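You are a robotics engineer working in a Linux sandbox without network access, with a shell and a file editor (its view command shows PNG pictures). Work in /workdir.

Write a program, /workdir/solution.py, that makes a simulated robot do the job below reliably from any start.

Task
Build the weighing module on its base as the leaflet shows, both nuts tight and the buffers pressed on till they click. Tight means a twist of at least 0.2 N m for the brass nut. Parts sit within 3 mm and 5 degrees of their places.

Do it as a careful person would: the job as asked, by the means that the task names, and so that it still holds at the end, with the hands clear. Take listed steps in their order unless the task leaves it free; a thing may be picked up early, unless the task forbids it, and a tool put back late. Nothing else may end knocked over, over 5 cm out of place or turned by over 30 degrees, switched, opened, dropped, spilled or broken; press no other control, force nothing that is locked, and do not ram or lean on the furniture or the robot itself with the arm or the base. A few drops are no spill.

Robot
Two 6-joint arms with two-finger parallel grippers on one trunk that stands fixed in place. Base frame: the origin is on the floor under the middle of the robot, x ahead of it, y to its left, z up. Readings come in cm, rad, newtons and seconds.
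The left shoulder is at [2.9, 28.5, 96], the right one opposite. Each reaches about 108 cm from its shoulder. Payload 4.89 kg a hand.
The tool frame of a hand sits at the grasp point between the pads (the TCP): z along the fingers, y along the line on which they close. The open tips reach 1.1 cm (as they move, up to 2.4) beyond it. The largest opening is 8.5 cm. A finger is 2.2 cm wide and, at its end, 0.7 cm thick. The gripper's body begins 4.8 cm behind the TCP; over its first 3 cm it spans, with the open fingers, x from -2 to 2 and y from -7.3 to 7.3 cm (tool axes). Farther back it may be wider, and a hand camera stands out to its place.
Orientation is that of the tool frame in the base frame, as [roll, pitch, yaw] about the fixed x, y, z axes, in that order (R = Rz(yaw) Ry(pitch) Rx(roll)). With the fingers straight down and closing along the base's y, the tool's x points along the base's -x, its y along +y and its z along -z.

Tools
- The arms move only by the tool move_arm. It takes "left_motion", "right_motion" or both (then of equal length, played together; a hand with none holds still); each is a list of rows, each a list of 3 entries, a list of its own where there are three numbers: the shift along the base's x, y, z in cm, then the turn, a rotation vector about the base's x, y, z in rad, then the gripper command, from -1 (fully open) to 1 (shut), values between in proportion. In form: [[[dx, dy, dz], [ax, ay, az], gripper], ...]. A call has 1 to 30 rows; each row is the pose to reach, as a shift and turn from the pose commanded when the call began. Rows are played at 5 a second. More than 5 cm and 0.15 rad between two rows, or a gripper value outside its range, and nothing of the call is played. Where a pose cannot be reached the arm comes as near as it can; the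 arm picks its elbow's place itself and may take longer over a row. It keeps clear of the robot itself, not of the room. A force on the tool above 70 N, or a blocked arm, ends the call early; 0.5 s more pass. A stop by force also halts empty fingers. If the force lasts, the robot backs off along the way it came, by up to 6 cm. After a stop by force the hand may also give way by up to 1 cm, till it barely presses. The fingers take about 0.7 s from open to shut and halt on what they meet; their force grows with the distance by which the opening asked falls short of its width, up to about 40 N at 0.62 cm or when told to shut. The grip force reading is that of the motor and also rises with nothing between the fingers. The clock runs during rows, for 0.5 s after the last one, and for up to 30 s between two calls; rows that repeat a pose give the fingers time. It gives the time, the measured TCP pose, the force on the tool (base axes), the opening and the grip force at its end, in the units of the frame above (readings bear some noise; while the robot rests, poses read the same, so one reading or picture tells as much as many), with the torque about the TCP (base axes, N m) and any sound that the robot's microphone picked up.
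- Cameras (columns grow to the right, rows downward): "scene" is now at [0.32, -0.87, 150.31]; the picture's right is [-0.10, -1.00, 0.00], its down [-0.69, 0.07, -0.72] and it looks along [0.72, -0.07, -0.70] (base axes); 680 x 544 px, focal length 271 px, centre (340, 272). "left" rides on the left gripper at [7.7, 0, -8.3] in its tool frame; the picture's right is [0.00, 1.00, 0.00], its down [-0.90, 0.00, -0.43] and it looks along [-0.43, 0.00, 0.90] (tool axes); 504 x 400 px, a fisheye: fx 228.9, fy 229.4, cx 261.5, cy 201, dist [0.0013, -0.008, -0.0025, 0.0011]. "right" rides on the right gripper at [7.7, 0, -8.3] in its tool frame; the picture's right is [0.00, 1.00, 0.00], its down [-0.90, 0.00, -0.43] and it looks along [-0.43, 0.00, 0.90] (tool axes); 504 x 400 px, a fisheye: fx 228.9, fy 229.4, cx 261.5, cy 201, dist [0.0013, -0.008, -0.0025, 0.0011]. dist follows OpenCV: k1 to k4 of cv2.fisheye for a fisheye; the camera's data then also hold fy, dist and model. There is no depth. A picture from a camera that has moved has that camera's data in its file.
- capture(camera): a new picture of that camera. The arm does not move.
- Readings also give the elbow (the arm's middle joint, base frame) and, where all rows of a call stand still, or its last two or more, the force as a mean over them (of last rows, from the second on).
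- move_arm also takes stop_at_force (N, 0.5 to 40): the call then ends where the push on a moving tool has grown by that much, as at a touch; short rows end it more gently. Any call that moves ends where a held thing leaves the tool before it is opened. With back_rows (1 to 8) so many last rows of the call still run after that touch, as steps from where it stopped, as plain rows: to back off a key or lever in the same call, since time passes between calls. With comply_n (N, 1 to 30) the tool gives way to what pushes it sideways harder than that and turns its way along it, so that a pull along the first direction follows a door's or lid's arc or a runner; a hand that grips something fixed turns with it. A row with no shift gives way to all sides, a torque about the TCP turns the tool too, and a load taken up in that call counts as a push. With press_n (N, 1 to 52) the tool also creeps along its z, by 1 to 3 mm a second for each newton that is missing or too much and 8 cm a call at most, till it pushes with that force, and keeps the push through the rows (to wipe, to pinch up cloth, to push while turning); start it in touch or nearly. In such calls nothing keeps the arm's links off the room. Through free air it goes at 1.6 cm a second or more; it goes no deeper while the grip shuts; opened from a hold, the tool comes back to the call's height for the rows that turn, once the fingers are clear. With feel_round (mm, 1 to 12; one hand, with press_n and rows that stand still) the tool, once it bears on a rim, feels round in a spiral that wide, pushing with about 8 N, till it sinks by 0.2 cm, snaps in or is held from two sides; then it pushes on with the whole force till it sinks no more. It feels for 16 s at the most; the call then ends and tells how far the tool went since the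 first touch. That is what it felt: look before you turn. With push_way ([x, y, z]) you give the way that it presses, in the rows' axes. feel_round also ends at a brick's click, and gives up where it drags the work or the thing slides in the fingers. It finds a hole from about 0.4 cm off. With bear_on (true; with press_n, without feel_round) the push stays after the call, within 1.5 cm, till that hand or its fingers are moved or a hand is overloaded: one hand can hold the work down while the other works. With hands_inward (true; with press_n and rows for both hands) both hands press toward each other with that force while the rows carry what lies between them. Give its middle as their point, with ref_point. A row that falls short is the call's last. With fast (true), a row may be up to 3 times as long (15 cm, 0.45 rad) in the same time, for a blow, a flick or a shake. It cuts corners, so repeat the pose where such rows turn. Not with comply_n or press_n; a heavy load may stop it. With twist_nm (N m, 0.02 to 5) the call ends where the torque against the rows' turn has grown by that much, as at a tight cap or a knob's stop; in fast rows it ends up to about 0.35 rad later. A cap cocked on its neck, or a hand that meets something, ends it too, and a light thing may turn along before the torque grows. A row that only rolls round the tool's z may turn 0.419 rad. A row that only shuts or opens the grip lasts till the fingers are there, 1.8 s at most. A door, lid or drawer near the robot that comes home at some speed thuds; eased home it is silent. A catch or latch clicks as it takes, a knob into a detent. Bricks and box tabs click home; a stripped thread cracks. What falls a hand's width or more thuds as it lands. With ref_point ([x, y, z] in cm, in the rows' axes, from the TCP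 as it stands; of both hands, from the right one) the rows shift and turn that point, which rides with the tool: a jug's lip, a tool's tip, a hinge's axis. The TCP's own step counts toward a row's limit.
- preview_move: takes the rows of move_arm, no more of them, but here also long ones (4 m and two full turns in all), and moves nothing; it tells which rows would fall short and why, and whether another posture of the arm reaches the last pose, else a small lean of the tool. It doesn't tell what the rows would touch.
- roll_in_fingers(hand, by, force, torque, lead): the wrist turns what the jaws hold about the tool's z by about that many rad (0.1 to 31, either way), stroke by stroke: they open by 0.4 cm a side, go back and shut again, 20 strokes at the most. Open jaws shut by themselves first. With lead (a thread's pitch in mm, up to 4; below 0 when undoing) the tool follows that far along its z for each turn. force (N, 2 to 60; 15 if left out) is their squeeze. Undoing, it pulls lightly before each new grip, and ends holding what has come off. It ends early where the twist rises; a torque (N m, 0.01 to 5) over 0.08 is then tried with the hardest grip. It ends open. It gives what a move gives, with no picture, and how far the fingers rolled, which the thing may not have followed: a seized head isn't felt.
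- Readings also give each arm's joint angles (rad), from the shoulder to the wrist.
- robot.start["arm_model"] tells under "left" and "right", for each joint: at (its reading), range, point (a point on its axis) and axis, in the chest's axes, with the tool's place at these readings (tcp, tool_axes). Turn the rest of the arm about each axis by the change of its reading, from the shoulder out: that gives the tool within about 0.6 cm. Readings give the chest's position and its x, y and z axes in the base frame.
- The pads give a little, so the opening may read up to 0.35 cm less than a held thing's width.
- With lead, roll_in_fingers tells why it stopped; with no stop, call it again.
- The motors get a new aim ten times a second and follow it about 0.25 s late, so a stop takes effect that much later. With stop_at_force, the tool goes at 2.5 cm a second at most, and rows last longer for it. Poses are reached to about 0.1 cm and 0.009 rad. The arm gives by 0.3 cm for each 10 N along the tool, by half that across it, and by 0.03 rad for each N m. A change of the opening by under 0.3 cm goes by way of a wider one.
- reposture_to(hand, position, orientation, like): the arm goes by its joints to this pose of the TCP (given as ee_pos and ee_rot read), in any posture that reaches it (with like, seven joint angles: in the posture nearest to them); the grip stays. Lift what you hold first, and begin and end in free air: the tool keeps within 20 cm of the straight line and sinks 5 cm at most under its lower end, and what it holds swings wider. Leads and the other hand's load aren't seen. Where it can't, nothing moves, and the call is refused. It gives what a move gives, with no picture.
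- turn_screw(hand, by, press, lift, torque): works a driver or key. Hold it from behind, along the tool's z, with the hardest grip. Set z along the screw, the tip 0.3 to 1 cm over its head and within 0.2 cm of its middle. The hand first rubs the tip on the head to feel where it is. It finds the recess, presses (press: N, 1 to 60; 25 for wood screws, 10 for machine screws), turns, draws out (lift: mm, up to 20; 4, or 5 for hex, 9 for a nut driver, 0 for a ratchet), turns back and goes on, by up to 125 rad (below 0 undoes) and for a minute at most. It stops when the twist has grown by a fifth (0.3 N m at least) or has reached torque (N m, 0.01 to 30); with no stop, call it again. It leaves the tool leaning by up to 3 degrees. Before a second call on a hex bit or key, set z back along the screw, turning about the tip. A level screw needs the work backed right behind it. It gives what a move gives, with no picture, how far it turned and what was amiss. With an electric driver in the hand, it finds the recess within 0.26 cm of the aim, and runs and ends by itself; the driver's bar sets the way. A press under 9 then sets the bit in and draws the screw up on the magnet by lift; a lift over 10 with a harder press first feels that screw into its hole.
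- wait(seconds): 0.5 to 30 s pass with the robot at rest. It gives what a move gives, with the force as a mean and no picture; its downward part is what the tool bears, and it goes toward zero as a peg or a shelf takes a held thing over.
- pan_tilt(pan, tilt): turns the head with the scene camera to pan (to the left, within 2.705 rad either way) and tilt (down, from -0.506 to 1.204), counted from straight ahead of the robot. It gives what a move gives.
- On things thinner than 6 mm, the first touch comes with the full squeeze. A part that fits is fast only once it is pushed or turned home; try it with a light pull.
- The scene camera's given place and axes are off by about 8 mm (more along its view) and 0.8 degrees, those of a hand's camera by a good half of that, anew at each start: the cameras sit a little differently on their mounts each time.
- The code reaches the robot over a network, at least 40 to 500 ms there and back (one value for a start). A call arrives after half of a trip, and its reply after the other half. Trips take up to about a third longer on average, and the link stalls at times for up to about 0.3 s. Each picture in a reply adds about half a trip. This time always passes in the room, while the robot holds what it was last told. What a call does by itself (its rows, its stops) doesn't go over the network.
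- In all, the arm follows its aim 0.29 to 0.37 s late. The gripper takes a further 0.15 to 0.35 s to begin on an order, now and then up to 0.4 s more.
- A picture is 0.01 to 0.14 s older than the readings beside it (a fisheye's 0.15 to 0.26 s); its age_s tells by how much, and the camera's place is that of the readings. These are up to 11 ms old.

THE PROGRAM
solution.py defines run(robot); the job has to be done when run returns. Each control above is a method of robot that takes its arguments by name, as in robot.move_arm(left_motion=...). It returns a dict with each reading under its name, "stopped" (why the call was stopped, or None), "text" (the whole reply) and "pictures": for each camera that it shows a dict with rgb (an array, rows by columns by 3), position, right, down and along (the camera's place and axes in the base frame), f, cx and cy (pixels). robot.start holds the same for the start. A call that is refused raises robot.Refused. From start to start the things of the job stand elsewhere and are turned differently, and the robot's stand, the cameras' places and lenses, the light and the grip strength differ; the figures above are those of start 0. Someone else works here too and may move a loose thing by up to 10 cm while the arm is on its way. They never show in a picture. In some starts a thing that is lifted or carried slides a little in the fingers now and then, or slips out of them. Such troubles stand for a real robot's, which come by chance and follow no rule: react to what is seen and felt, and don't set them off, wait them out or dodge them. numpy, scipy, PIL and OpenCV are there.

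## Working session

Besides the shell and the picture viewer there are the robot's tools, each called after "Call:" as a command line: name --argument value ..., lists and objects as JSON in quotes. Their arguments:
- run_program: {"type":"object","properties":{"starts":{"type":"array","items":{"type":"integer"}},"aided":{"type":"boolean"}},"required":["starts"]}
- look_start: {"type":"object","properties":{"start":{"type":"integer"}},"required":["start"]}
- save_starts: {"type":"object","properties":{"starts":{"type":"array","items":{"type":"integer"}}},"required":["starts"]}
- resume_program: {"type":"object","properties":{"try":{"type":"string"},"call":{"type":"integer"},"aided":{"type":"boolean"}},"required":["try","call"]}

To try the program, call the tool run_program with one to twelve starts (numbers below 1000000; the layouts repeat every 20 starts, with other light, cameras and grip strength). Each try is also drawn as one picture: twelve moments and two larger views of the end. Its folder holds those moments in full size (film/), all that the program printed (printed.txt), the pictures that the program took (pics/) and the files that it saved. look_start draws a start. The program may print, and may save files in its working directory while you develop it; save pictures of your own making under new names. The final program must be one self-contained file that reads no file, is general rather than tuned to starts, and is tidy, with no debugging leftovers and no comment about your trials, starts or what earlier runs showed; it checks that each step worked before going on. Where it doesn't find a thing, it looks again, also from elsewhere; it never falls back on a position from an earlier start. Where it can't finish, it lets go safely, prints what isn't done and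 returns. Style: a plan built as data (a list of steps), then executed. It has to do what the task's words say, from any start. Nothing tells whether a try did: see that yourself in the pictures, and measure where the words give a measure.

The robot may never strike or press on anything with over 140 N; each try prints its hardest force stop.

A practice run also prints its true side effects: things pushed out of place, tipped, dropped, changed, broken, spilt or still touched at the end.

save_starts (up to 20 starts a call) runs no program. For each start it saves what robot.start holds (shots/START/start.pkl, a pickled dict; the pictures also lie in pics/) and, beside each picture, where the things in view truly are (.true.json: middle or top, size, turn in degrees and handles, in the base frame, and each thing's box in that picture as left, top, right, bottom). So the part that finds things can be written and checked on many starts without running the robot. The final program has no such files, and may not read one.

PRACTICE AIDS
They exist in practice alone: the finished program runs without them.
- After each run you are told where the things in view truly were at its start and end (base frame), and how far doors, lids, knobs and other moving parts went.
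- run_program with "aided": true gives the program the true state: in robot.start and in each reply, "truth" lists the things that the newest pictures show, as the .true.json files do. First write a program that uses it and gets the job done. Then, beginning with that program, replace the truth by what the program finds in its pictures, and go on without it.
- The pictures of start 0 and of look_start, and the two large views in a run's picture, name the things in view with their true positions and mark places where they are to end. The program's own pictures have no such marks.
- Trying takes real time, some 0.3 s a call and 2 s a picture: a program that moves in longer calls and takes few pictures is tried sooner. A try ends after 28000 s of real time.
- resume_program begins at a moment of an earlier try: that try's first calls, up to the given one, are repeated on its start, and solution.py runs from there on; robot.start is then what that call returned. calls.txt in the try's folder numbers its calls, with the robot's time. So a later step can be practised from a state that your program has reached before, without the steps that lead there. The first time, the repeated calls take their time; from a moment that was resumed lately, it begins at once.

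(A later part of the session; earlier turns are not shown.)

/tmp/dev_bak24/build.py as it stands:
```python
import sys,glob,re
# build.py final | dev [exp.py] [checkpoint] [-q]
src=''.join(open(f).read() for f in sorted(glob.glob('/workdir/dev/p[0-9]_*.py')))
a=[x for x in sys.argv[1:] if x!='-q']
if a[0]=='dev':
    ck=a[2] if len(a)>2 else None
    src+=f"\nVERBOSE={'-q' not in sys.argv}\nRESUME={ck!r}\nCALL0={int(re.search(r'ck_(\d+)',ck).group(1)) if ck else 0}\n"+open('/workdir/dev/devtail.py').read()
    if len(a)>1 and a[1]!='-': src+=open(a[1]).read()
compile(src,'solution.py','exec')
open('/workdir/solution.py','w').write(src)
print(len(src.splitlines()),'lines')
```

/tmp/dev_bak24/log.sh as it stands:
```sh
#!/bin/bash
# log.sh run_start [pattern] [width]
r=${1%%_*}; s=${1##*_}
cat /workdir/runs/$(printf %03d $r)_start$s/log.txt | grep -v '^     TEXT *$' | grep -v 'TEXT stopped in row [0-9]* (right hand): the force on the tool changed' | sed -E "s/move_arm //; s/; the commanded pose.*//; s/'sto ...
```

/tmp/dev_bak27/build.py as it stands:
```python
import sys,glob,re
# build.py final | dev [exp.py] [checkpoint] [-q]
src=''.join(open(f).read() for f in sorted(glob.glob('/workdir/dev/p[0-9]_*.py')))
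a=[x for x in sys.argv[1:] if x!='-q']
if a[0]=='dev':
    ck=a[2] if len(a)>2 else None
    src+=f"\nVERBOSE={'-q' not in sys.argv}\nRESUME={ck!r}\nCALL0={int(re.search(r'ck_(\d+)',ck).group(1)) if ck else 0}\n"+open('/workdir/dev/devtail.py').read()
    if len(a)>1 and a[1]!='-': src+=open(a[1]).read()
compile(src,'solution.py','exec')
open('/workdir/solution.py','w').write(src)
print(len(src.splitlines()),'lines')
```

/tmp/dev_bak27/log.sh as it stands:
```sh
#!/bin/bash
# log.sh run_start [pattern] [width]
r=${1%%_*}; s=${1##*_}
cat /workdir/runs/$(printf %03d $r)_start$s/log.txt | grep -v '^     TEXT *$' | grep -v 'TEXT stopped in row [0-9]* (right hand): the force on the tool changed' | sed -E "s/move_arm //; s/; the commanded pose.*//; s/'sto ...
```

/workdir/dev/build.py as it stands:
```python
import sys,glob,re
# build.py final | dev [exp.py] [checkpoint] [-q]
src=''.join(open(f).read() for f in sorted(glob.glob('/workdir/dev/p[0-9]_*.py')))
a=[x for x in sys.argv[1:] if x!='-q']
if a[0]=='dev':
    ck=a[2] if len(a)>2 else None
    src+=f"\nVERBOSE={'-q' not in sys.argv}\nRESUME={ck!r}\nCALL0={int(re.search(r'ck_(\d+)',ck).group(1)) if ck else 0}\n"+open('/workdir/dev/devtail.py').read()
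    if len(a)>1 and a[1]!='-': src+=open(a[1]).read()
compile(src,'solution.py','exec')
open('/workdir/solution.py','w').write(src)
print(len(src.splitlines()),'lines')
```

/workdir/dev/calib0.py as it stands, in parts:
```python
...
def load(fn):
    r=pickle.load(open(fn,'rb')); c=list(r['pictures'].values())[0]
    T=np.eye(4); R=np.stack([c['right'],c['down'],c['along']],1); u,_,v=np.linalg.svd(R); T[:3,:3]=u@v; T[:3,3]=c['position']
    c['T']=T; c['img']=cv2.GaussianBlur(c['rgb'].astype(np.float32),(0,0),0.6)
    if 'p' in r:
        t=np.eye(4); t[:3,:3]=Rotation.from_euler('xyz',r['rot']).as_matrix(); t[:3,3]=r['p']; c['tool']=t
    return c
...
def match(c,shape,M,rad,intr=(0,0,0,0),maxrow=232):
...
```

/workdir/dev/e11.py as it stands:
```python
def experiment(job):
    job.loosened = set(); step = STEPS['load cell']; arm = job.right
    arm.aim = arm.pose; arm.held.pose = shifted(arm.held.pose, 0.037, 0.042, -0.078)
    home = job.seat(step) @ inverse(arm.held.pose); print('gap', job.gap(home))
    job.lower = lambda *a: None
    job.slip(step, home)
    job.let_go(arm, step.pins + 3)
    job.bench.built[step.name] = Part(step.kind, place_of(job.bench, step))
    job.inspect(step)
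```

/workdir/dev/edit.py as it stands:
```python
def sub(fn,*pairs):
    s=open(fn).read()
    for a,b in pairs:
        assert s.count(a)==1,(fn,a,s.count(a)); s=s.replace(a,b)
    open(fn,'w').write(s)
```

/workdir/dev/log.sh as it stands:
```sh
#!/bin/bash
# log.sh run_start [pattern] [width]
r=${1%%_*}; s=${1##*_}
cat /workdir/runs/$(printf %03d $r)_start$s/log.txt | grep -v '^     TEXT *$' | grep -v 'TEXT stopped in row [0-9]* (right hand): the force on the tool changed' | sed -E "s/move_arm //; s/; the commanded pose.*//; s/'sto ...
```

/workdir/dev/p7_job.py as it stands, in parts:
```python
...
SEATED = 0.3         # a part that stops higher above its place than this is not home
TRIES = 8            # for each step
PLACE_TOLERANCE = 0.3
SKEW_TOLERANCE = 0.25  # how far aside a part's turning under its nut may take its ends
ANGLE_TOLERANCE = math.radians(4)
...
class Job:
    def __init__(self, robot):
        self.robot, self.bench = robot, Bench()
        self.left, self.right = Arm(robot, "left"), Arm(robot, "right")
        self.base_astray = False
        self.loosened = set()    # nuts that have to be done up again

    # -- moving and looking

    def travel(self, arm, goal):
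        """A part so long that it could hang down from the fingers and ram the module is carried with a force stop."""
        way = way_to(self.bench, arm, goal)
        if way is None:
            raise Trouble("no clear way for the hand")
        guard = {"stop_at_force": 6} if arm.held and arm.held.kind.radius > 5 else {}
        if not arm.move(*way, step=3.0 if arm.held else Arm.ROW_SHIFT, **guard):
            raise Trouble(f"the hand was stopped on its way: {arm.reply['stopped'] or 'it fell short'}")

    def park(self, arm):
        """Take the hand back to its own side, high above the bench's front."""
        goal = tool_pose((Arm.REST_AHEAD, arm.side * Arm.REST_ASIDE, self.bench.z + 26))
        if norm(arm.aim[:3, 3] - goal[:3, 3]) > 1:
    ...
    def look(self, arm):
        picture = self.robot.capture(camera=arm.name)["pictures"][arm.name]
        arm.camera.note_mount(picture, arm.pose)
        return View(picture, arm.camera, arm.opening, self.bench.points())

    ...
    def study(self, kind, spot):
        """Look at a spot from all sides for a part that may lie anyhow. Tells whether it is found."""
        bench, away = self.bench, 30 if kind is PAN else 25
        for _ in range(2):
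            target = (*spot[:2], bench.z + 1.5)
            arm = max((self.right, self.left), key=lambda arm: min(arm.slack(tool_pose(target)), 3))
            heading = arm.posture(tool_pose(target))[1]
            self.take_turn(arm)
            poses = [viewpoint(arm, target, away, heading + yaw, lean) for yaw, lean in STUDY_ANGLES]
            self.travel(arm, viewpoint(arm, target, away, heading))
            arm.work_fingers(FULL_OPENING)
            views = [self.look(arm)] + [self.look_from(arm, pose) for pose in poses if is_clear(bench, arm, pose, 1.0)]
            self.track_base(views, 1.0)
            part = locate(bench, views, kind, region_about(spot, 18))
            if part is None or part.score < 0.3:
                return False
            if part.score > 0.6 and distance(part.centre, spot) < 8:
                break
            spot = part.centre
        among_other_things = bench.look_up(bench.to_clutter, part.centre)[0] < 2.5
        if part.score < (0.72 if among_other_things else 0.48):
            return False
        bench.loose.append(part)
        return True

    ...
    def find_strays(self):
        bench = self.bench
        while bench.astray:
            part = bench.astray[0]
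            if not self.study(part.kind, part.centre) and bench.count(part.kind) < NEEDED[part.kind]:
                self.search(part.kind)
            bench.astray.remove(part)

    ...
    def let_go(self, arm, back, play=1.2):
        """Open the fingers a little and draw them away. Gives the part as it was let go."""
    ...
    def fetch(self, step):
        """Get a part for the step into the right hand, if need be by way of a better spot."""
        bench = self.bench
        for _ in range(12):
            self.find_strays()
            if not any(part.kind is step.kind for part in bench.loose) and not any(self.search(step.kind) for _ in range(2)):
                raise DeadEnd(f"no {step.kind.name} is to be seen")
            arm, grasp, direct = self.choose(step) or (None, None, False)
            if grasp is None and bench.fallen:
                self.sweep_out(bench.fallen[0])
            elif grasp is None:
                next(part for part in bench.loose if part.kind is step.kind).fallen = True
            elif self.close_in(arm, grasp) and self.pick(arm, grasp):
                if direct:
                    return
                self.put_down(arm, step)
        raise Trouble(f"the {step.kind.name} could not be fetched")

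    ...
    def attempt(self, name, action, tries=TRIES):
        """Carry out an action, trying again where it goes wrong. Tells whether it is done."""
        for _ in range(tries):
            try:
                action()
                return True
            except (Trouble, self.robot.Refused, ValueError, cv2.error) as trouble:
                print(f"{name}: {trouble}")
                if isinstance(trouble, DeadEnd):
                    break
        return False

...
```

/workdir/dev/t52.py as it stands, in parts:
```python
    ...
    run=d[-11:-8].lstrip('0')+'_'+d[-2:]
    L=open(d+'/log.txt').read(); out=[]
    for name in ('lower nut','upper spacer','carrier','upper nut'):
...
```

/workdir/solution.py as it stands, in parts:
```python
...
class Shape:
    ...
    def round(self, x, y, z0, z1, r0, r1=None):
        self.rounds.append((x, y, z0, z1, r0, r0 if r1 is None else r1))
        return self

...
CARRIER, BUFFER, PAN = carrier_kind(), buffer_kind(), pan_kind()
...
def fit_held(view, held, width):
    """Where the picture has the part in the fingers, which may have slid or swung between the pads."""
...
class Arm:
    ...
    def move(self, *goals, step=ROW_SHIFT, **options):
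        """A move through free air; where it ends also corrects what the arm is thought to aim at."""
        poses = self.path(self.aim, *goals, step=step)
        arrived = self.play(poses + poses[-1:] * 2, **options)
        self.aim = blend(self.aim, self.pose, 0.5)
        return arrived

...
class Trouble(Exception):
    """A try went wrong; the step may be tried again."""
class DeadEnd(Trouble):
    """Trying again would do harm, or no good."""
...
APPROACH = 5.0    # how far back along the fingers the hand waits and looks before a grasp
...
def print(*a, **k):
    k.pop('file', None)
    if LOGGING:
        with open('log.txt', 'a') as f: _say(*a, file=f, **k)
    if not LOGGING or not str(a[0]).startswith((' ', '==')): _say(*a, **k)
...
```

Call:
resume_program --try "027_start58" --call 82

```text
start 58: the program ran to its end; ended at 218 s after 2 calls; force stops 0; side effects: wm cell is still touched; picture: runs/031_start58/film.png
truly, at the start (base frame, cm): spacer block middle [95.7, 0.1, 74.5], turned 163.0 degrees; load cell middle [79.4, 8.2, 76.5], turned -131.0 degrees; spacer block middle [80.7, 21.9, 74.5], turned -54.0 degrees; pan carrier middle [94.1, 17.3, 74.9], turned 80.0 degrees; weighing pan middle [92.3, -44.9, 75.0], turned 120.0 degrees; brass nut middle [76.8, -34.6, 74.8], turned 103.0 degrees; brass nut middle [84.0, -27.1, 74.8], turned 35.0 degrees; pan buffer middle [65.3, -24.8, 75.5], turned 13.0 degrees; pan buffer middle [69.2, -0.9, 75.5], turned -156.0 degrees; pan buffer middle [70.7, -37.4, 75.5], turned -49.0 degrees; pan buffer middle [75.7, -39.0, 75.5], turned -134.0 degrees; white plug middle [70.1, -65.0, 74.7], turned -90.0 degrees
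truly, at the end (base frame, cm): spacer block middle [95.7, 0.1, 74.5], turned 163.0 degrees; load cell middle [85.2, -9.2, 80.0], turned -90.0 degrees; spacer block middle [85.2, -4.8, 75.9], turned -90.0 degrees; pan carrier middle [94.1, 17.3, 74.9], turned 80.0 degrees; weighing pan middle [92.3, -44.9, 75.0], turned 120.0 degrees; brass nut middle [76.8, -34.6, 74.8], turned 103.0 degrees; brass nut middle [84.0, -27.1, 74.8], turned 35.0 degrees; pan buffer middle [65.3, -24.8, 75.5], turned 13.0 degrees; pan buffer middle [69.2, -0.9, 75.5], turned -156.0 degrees; pan buffer middle [70.7, -37.4, 75.5], turned -49.0 degrees; pan buffer middle [75.7, -39.0, 75.5], turned -134.0 degrees; module base middle [85.2, -11.0, 76.7], turned -90.0 degrees; leaflet middle [113.1, -11.0, 87.3], turned -90.0 degrees
gap 1.6958927708572276
Traceback (most recent call last):
  File "solution.py", line 2241, in g
    if after: after(s, r, c, *a)
              ~~~~~^^^^^^^^^^^^^
  File "solution.py", line 2248, in _after_look
    s.truth = s.robot.truth; _save((pic, arm.name, s, sys._getframe(2).f_code.co_name), f'look_{s.robot.n}.pkl')
                             ~~~~~^^^^^^^^^^^^^^^^^^^^^^^^^^^^^^^^^^^^^^^^^^^^^^^^^^^^^^^^^^^^^^^^^^^^^^^^^^^^^^
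  File "solution.py", line 2225, in _save
    with open(fn, 'wb') as f: _P(f).dump(o)
                              ~~~~~~~~~~^^^
AttributeError: Can't get local object 'experiment.<locals>.<lambda>'

calls 84 pictures 1 cpu 0 real 13
```

```bash
cd /workdir/dev; ./log.sh 31_58 . 200 | grep -v 'look right' | head -50
```

```text
gap 1.6958927708572276
  [83] t=217.9 r n=2 {'press_n': 10, 'feel_round': 3} p=[85.27, -4.92, 80.76] r=[-3.138, 0.04, -1.578] F=[-0.85, 0.45, 5.81] M=[-0.01, 0.04, 0.0] w=2.99 g=24.9 row 2: SANK
     TEXT the right tool went since the first touch: [0.02, 0.01, 0.0] | row 2: SANK
Traceback (most recent call last):
  File "solution.py", line 2241, in g
    if after: after(s, r, c, *a)
              ~~~~~^^^^^^^^^^^^^
  File "solution.py", line 2248, in _after_look
    s.truth = s.robot.truth; _save((pic, arm.name, s, sys._getframe(2).f_code.co_name), f'look_{s.robot.n}.pkl')
                             ~~~~~^^^^^^^^^^^^^^^^^^^^^^^^^^^^^^^^^^^^^^^^^^^^^^^^^^^^^^^^^^^^^^^^^^^^^^^^^^^^^^
  File "solution.py", line 2225, in _save
    with open(fn, 'wb') as f: _P(f).dump(o)
                              ~~~~~~~~~~^^^
AttributeError: Can't get local object 'experiment.<locals>.<lambda>'
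calls 84 pictures 1 cpu 0 real 13
```

```bash
cd /workdir/dev; sed -i 's/job.lower = lambda \*a: None/Job.lower = lambda *a: None/' e11.py; python build.py dev e11.py /workdir/ck_82.pkl
```

```text
2301 lines
```

Call:
resume_program --try "027_start58" --call 82

```text
start 58: the program ran to its end; ended at 256 s after 15 calls; force stops 0; side effects: none; picture: runs/032_start58/film.png
truly, at the start (base frame, cm): spacer block middle [95.7, 0.1, 74.5], turned 163.0 degrees; load cell middle [79.4, 8.2, 76.5], turned -131.0 degrees; spacer block middle [80.7, 21.9, 74.5], turned -54.0 degrees; pan carrier middle [94.1, 17.3, 74.9], turned 80.0 degrees; weighing pan middle [92.3, -44.9, 75.0], turned 120.0 degrees; brass nut middle [76.8, -34.6, 74.8], turned 103.0 degrees; brass nut middle [84.0, -27.1, 74.8], turned 35.0 degrees; pan buffer middle [65.3, -24.8, 75.5], turned 13.0 degrees; pan buffer middle [69.2, -0.9, 75.5], turned -156.0 degrees; pan buffer middle [70.7, -37.4, 75.5], turned -49.0 degrees; pan buffer middle [75.7, -39.0, 75.5], turned -134.0 degrees; white plug middle [70.1, -65.0, 74.7], turned -90.0 degrees
truly, at the end (base frame, cm): spacer block middle [95.7, 0.1, 74.5], turned 163.0 degrees; load cell middle [85.2, -9.1, 78.9], turned -90.0 degrees; spacer block middle [85.2, -4.9, 75.9], turned -91.0 degrees; pan carrier middle [94.1, 17.3, 74.9], turned 80.0 degrees; weighing pan middle [92.3, -44.9, 75.0], turned 120.0 degrees; brass nut middle [76.8, -34.6, 74.8], turned 103.0 degrees; brass nut middle [84.0, -27.1, 74.8], turned 35.0 degrees; pan buffer middle [65.3, -24.8, 75.5], turned 13.0 degrees; pan buffer middle [69.2, -0.9, 75.5], turned -156.0 degrees; pan buffer middle [70.7, -37.4, 75.5],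 turned -49.0 degrees; pan buffer middle [75.7, -39.0, 75.5], turned -134.0 degrees; module base middle [85.2, -11.0, 76.7], turned -90.0 degrees; leaflet middle [113.1, -11.0, 87.3], turned -90.0 degrees
gap 1.6958927708572276
calls 97 pictures 4 cpu 1 real 70
```

```bash
cd /workdir/dev; ./log.sh 32_58 . 200 | grep -v 'look right' | head -50
```

```text
gap 1.6958927708572276
  [83] t=217.9 r n=2 {'press_n': 10, 'feel_round': 3} p=[85.27, -4.92, 80.76] r=[-3.138, 0.04, -1.578] F=[-0.85, 0.45, 5.81] M=[-0.01, 0.04, 0.0] w=2.99 g=24.9 row 2: SANK
     TEXT the right tool went since the first touch: [0.02, 0.01, 0.0] | row 2: SANK
  hold moved [-0.093  0.018  0.544] [ 0.    -0.164  0.004] agree 0.83 0.69 centre [85.16 -9.22 80.12]
  [85] t=220.0 r n=4 {saf: 6} p=[85.29, -4.67, 80.82] r=[-3.14, -0.063, -1.569] F=[-0.5, -2.59, 1.67] M=[0.11, 0.0, 0.03] w=2.99 g=24.2 row 4: FORCE
  [86] t=231.3 r n=2 {'press_n': 10, 'feel_round': 3} p=[85.29, -4.7, 80.27] r=[3.14, -0.066, -1.569] F=[-0.91, 0.77, 5.67] M=[-0.02, 0.0, 0.03] w=2.99 g=24.5 row 2: SANK
     TEXT the right tool went since the first touch: [0.0, -0.01, -0.52] | row 2: SANK
  hold moved [-0.047 -0.008  0.122] [ 0.    -0.019  0.001] agree 0.79 0.69 centre [85.22 -9.05 79.97]
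  [88] t=233.5 r n=3 {saf: 6} p=[85.28, -4.52, 80.21] r=[3.138, -0.136, -1.569] F=[-2.82, -1.11, -1.46] M=[0.04, 0.05, 0.04] w=2.99 g=25.0  
  [89] t=241.6 r n=2 {'press_n': 10, 'feel_round': 4} p=[85.17, -4.64, 78.97] r=[-3.137, -0.135, -1.588] F=[-2.77, -1.63, 4.08] M=[0.02, -0.01, 0.06] w=2.99 g=24.6 row 2: SANK
     TEXT the right tool went since the first touch: [-0.1, -0.13, -0.02] | row 2: SANK
  [90] t=243.2 r n=3 {saf: 6} p=[85.18, -4.64, 79.02] r=[3.138, -0.129, -1.571] F=[-0.03, 0.15, -2.08] M=[0.09, 0.04, 0.04] w=2.99 g=25.0  
  [91] t=244.7 r n=5 {saf: 3} p=[85.16, -4.63, 78.97] r=[-3.142, -0.134, -1.569] F=[0.2, 0.3, -0.7] M=[0.01, 0.0, -0.01] w=2.99 g=24.8 row 4: FORCE
  fitted, off home [-0.051  0.319 -0.094] [-0.184  0.001  0.006]
  [92] t=246.5 r n=2  p=[85.17, -4.63, 78.98] r=[3.142, -0.133, -1.571] F=[-0.13, -0.13, -0.54] M=[0.02, 0.03, -0.02] w=4.14 g=0.0  
  [93] t=248.6 r n=6  p=[85.17, -4.44, 80.48] r=[3.142, -0.133, -1.571] F=[-0.02, 0.05, 0.12] M=[-0.01, 0.05, 0.02] w=4.14 g=0.1  
  [94] t=250.8 r n=6  p=[85.06, -3.81, 85.08] r=[3.142, -0.133, -1.571] F=[-0.03, 0.09, 0.38] M=[-0.02, 0.0, -0.02] w=4.14 g=0.0  
  [96] t=255.3 r n=16  p=[88.08, -8.9, 88.96] r=[-3.142, 0.002, -3.075] F=[-0.15, 0.18, 0.21] M=[-0.01, 0.02, 0.03] w=4.14 g=0.1  
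  inspect load cell err (0.01,-0.01,0.10) yaw 0.2 tilt 0.8 score 0.85 in base frame (-1.99,-0.01,2.40) yaw 0.2 tilt 0.0 world (85.15,-8.99,76.41) yaw -90.1 tilt 0.0
calls 97 pictures 4 cpu 1 real 70
```

```bash
cd /workdir/dev; rm -f /workdir/ck_*.pkl; python - <<'E'
import glob,re,pickle
print('time' in pickle.load(open(glob.glob('/workdir/shots/*/start.pkl')[0],'rb')))
out=[]
for d in sorted(glob.glob('/workdir/runs/01[89]_*')+glob.glob('/workdir/runs/02[0167]_*')):
    step=None;t=0;t0=0
    for l in open(d+'/log.txt'):
        m=re.match(r'  \[\d+\] t=([\d.]+)',l)
        if m: t=float(m.group(1))
        m=re.match(r'== (?!line_up)(.*) \(check',l)
        if m and m.group(1)!=step:
            if step: out.append((round(t-t0),d[-11:],step))
            step,t0=m.group(1),t
print(sorted(out)[-8:])
from edit import sub
sub('p7_job.py',
('''TRIES = 8            # for each step
''','''TRIES = 8            # for each step
PATIENCE = 1800      # s for each step, after which its part is no longer sought
'''),
('''        self.loosened = set()    # nuts that have to be done up again
''','''        self.loosened = set()    # nuts that have to be done up again
        self.deadline = math.inf

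    @property
    def time(self):
        return max(arm.reply["time"] for arm in (self.left, self.right))

    def mind_deadline(self):
        if self.time > self.deadline:
            raise DeadEnd("it takes too long")
'''),
('''        if not arm.move(*way, step=3.0 if arm.held else Arm.ROW_SHIFT, **guard):
            raise Trouble(f"the hand was stopped on its way: {arm.reply['stopped'] or 'it fell short'}")
''','''        if not arm.move(*way, step=3.0 if arm.held else Arm.ROW_SHIFT, **guard):
            why = arm.reply["stopped"]
            if why and guard and arm.gripping and fit_held(self.look(arm), arm.held, arm.width)[1] < 0.35:
                self.bench.astray.append(self.let_go(arm, APPROACH))
            raise Trouble(f"the hand was stopped on its way: {why or 'it fell short'}")
'''),
('''        """A part so long that it could hang down from the fingers and ram the module is carried with a force stop."""
''','''        """Take the hand to a pose by a clear way.

        A part so long that it could hang down and ram the module is carried with a force stop, and left where it then bears.
        """
'''),
('''        bench, away = self.bench, 30 if kind is PAN else 25
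''','''        self.mind_deadline()
        bench, away = self.bench, 30 if kind is PAN else 25
'''),
('''        for _ in range(12):
            self.find_strays()
''','''        for _ in range(12):
            self.mind_deadline()
            self.find_strays()
'''),
('''        for _ in range(tries):
            try:
''','''        self.deadline = self.time + PATIENCE
        for _ in range(tries):
            try:
'''))
E
cp -r /workdir/dev/p*.py /tmp/ 2>/dev/null; mkdir -p bak33 && cp p*.py bak33/; python build.py final; python -m pyflakes ../solution.py 2>&1 | head; head -40 ../solution.py; awk 'length>150' ../solution.py | wc -l; cat p5_locate.py | head -130
```

```text
True
[(533, '021_start48', 'upper nut'), (565, '020_start35', 'buffer 1'), (570, '020_start30', 'lower nut'), (609, '021_start47', 'buffer 3'), (612, '020_start32', 'lower nut'), (614, '019_start17', 'buffer 2'), (848, '020_start32', 'upper nut'), (1023, '020_start31', 'buffer 2')]
2201 lines
python3.13: No module named pyflakes
"""Builds the weighing module on its base, as the leaflet shows.

The hand cameras survey the bench and are calibrated on the base. Then PLAN is worked off step by step:
fetch a part, measure how it sits in the fingers, fit it by feel, let go, and see that it sits right.
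A part that has been moved or has slipped is found again and stood up, and its step is tried anew.
"""

import collections
import contextlib
import copy
import functools
import itertools
import math
from dataclasses import dataclass

import cv2
import numpy as np
from scipy import ndimage
from scipy.spatial.transform import Rotation

# ----------------------------------------------------------------------------
# Frames (4 x 4 matrices, lengths in cm)
# ----------------------------------------------------------------------------


def frame(shift=(0, 0, 0), turn=(0, 0, 0)):
    """A pose from a shift and a rotation vector."""
    pose = np.eye(4)
    pose[:3, :3] = cv2.Rodrigues(np.array(turn, float))[0]
    pose[:3, 3] = shift
    return pose


def flat(x, y, z, yaw=0.0):
    return frame((x, y, z), (0, 0, yaw))


def inverse(pose):
    out = np.eye(4)
    out[:3, :3] = pose[:3, :3].T
0
# ----------------------------------------------------------------------------
# Finding a part that lies anyhow, from several pictures
# ----------------------------------------------------------------------------

VOXEL = 0.35


def colour_hull(bench, views, colour, points):
    """For each point, from 0 to 1, how far all pictures allow that something unknown of that colour is there."""
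    def tint_at(view, points):
        tint = view.tint(colour)
        u, v = np.rint(view.pixels(points)).astype(int).T
        return tint[np.clip(v, 0, tint.shape[0] - 1), np.clip(u, 0, tint.shape[1] - 1)]

    others = bench.module + bench.loose
    hull, witnesses = np.float32(sum(tint_at(view, points) for view in views) > 0.8), np.zeros(len(points))
    for view in views:
        left, eye = np.flatnonzero(hull), view.pose[:3, 3]
        shown, tint = view.shows(points[left], others), tint_at(view, points[left])
        unexplained = view.shows(eye + 3 * (points[left] - eye), [other for other in others if other.kind.colour == colour], 0.15)
        behind = eye + (points[left] - eye) * ((bench.z - eye[2]) / np.minimum(points[left, 2:] - eye[2], -1))
        hull[left] *= np.where(shown, ramp(tint, 0.1, 0.6), 1)
        witnesses[left] += shown * unexplained * bench.look_up(bench.plain, behind) * tint
    return hull * ramp(witnesses, 0.3, 1.6)


def patches_of(hull):
    """The cells of each of the hull's separate patches, the largest first."""
    labels, count = ndimage.label(ndimage.binary_dilation(hull > 0.4, iterations=2))
    patches = (np.argwhere((labels == k + 1) & (hull > 0.4)) for k in range(count))
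    return sorted((cells for cells in patches if len(cells) >= 20), key=len, reverse=True)


def poses_in_hull(hull, corner, cells, look, count=1500):
    """Poses that put the look's outline snugly inside the hull, the best first; found by climbing from random starts in these cells."""
    dice, centre = np.random.default_rng(0), np.mean(look.outline.bounds(), 0)
    spokes = look.outline.points[::max(1, len(look.outline.points) // 60)] - centre
    lengths = np.linalg.norm(spokes, axis=1, keepdims=True)
    inner, outer = 0.97 * spokes - 0.25 * spokes / lengths, spokes + 0.8 * spokes / lengths
    field = np.pad(ndimage.gaussian_filter(hull, 0.6) + 0.5 * ndimage.gaussian_filter(hull, 3), 1)

    def fill(points, matrices, places):
        taken = np.rint((points @ matrices.transpose(0, 2, 1) + places[:, None] - corner) / VOXEL).astype(int) + 1
        return field[tuple(np.clip(taken, 0, np.array(field.shape) - 1).transpose(2, 0, 1))].mean(1)

    def snugness(turns, places):
        matrices = turns.as_matrix()
        turned_away = np.maximum(0.65 * norm(look.up) - matrices[:, 2] @ look.up, 0)
        return fill(inner, matrices, places) - 0.6 * fill(outer, matrices, places) - 2 * turned_away

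    turns, places = Rotation.from_quat(dice.normal(size=(count, 4))), corner + VOXEL * dice.choice(cells, count)
    scores = snugness(turns, places)
    for size in np.geomspace(0.6, 0.04, 60):
        new_turns = Rotation.from_rotvec(size * dice.normal(size=(count, 3))) * turns
        new_places = places + 0.25 * size * np.abs(inner).max() * dice.normal(size=(count, 3))
        new_scores = snugness(new_turns, new_places)
        better = (new_scores > scores)[:, None]
        turns = Rotation.from_quat(np.where(better, new_turns.as_quat(), turns.as_quat()))
        places, scores = np.where(better, new_places, places), np.maximum(new_scores, scores)
    order = np.argsort(0.4 * fill(outer, turns.as_matrix(), places) - scores)
    return [frame(places[k], turns[k].as_rotvec()) @ frame(-centre) for k in order[:count // 2] if scores[k] > 0.15]


def plainest(kind, pose):
    """Of the poses that the part's form cannot tell apart, the one that is turned the least."""
    if kind is SPACER and pose[2, 2] < 0:
        return about(pose @ frame(kind.middle), frame(turn=(math.pi, 0, 0)), pose)
    if kind.period == 0:
        return flat(*pose[:3, 3], math.atan2(pose[1, 2], pose[0, 2])) @ frame(turn=(0, tilt_of(pose), 0))
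    return pose


def unlike(kind, poses, count):
    """The first so many of the poses that differ from each other, and only a few at any one place."""
    def apart(a, b):
        turned = abs(a[:3, 0] @ b[:3, 0]) if kind.period == math.pi else a[:3, 0] @ b[:3, 0] if kind.period else 1
        return norm(apply(a, kind.middle) - apply(b, kind.middle)), min(turned, a[:3, 2] @ b[:3, 2])

    kept = []
    for pose in (plainest(kind, pose) for pose in poses):
        gaps = [apart(pose, other) for other in kept]
        if not any(shift < 1.2 and cosine > 0.9 for shift, cosine in gaps) and sum(shift < 2.5 for shift, _ in gaps) < max(count / 3, 3):
            kept.append(pose)
        if len(kept) == count:
            break
    return kept


def locate(bench, views, kind, region):
    """A part of the kind, other than the known ones, that the pictures show in the region; None if there is none."""
    level, others = bench.z, bench.module + bench.loose
    corner = np.array([region[0], region[2], level + 0.1])
    size = np.ceil(np.array([region[1] - region[0], region[3] - region[2], 10 + kind.radius]) / VOXEL).astype(int)
    hull = colour_hull(bench, views, kind.colour, corner + VOXEL * np.indices(size).reshape(3, -1).T).reshape(size)

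    def judged(pose, fallen):
        scores, shares = np.transpose([rate(view, kind, pose, others) for view in views])
        points = apply(pose, kind.surface)
        sunk = points[:, 2].min() < level - 0.4 or any(other.holds(points, 0.3).any() for other in bench.module)
        afloat = sum(points[:, 2].min() > level + gap and not any(other.is_near(points, gap).any() for other in others) for gap in (0.3, 1.5))
        face_down = pose[2, :3] @ kind.look(pose).up < 0
        return Part(kind, plainest(kind, pose), scores @ shares / max(shares.sum(), 1.3) - 0.3 * sunk - 0.17 * afloat - face_down, fallen)

    def settled(pose):
        pivot, stages = frame(apply(pose, kind.middle)), (WIDE if kind is PAN else ()) + COARSE + FINE[2:]
        return judged(fit(views, kind, lambda x: about(pivot, frame(x[:3], x[3:]), pose), (1, 1, 1, 0.4, 0.4, 0.4), stages, others), True)

    def best(parts, count):
        return sorted(parts, key=lambda part: -part.score)[:count]

    found = best((settled(pose) for cells in patches_of(hull)[:4] for look in kind.looks
                  for pose in unlike(kind, poses_in_hull(hull, corner, cells, look), 20 // len(kind.looks))), 3)
    if not found:
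        return None
    flipped = [about(part.pose @ frame((0, 0, kind.waist)), frame(turn=math.pi * axis), part.pose) for part in found for axis in np.eye(3)]
    part, = best(found + [settled(pose) for pose in flipped], 1)
    standing = judged(fit_standing(views, kind, flat(*part.centre[:2], level, yaw_of(part.pose)), others), False)
    upright = tilt_of(part.pose) < 0.13 and abs(part.pose[2, 3] - level) < 0.35
    return standing if upright or standing.score > part.score - 0.03 else part
```

```bash
cd /workdir
cp solution.py /tmp/final33.py
```

```text
(no output)
```

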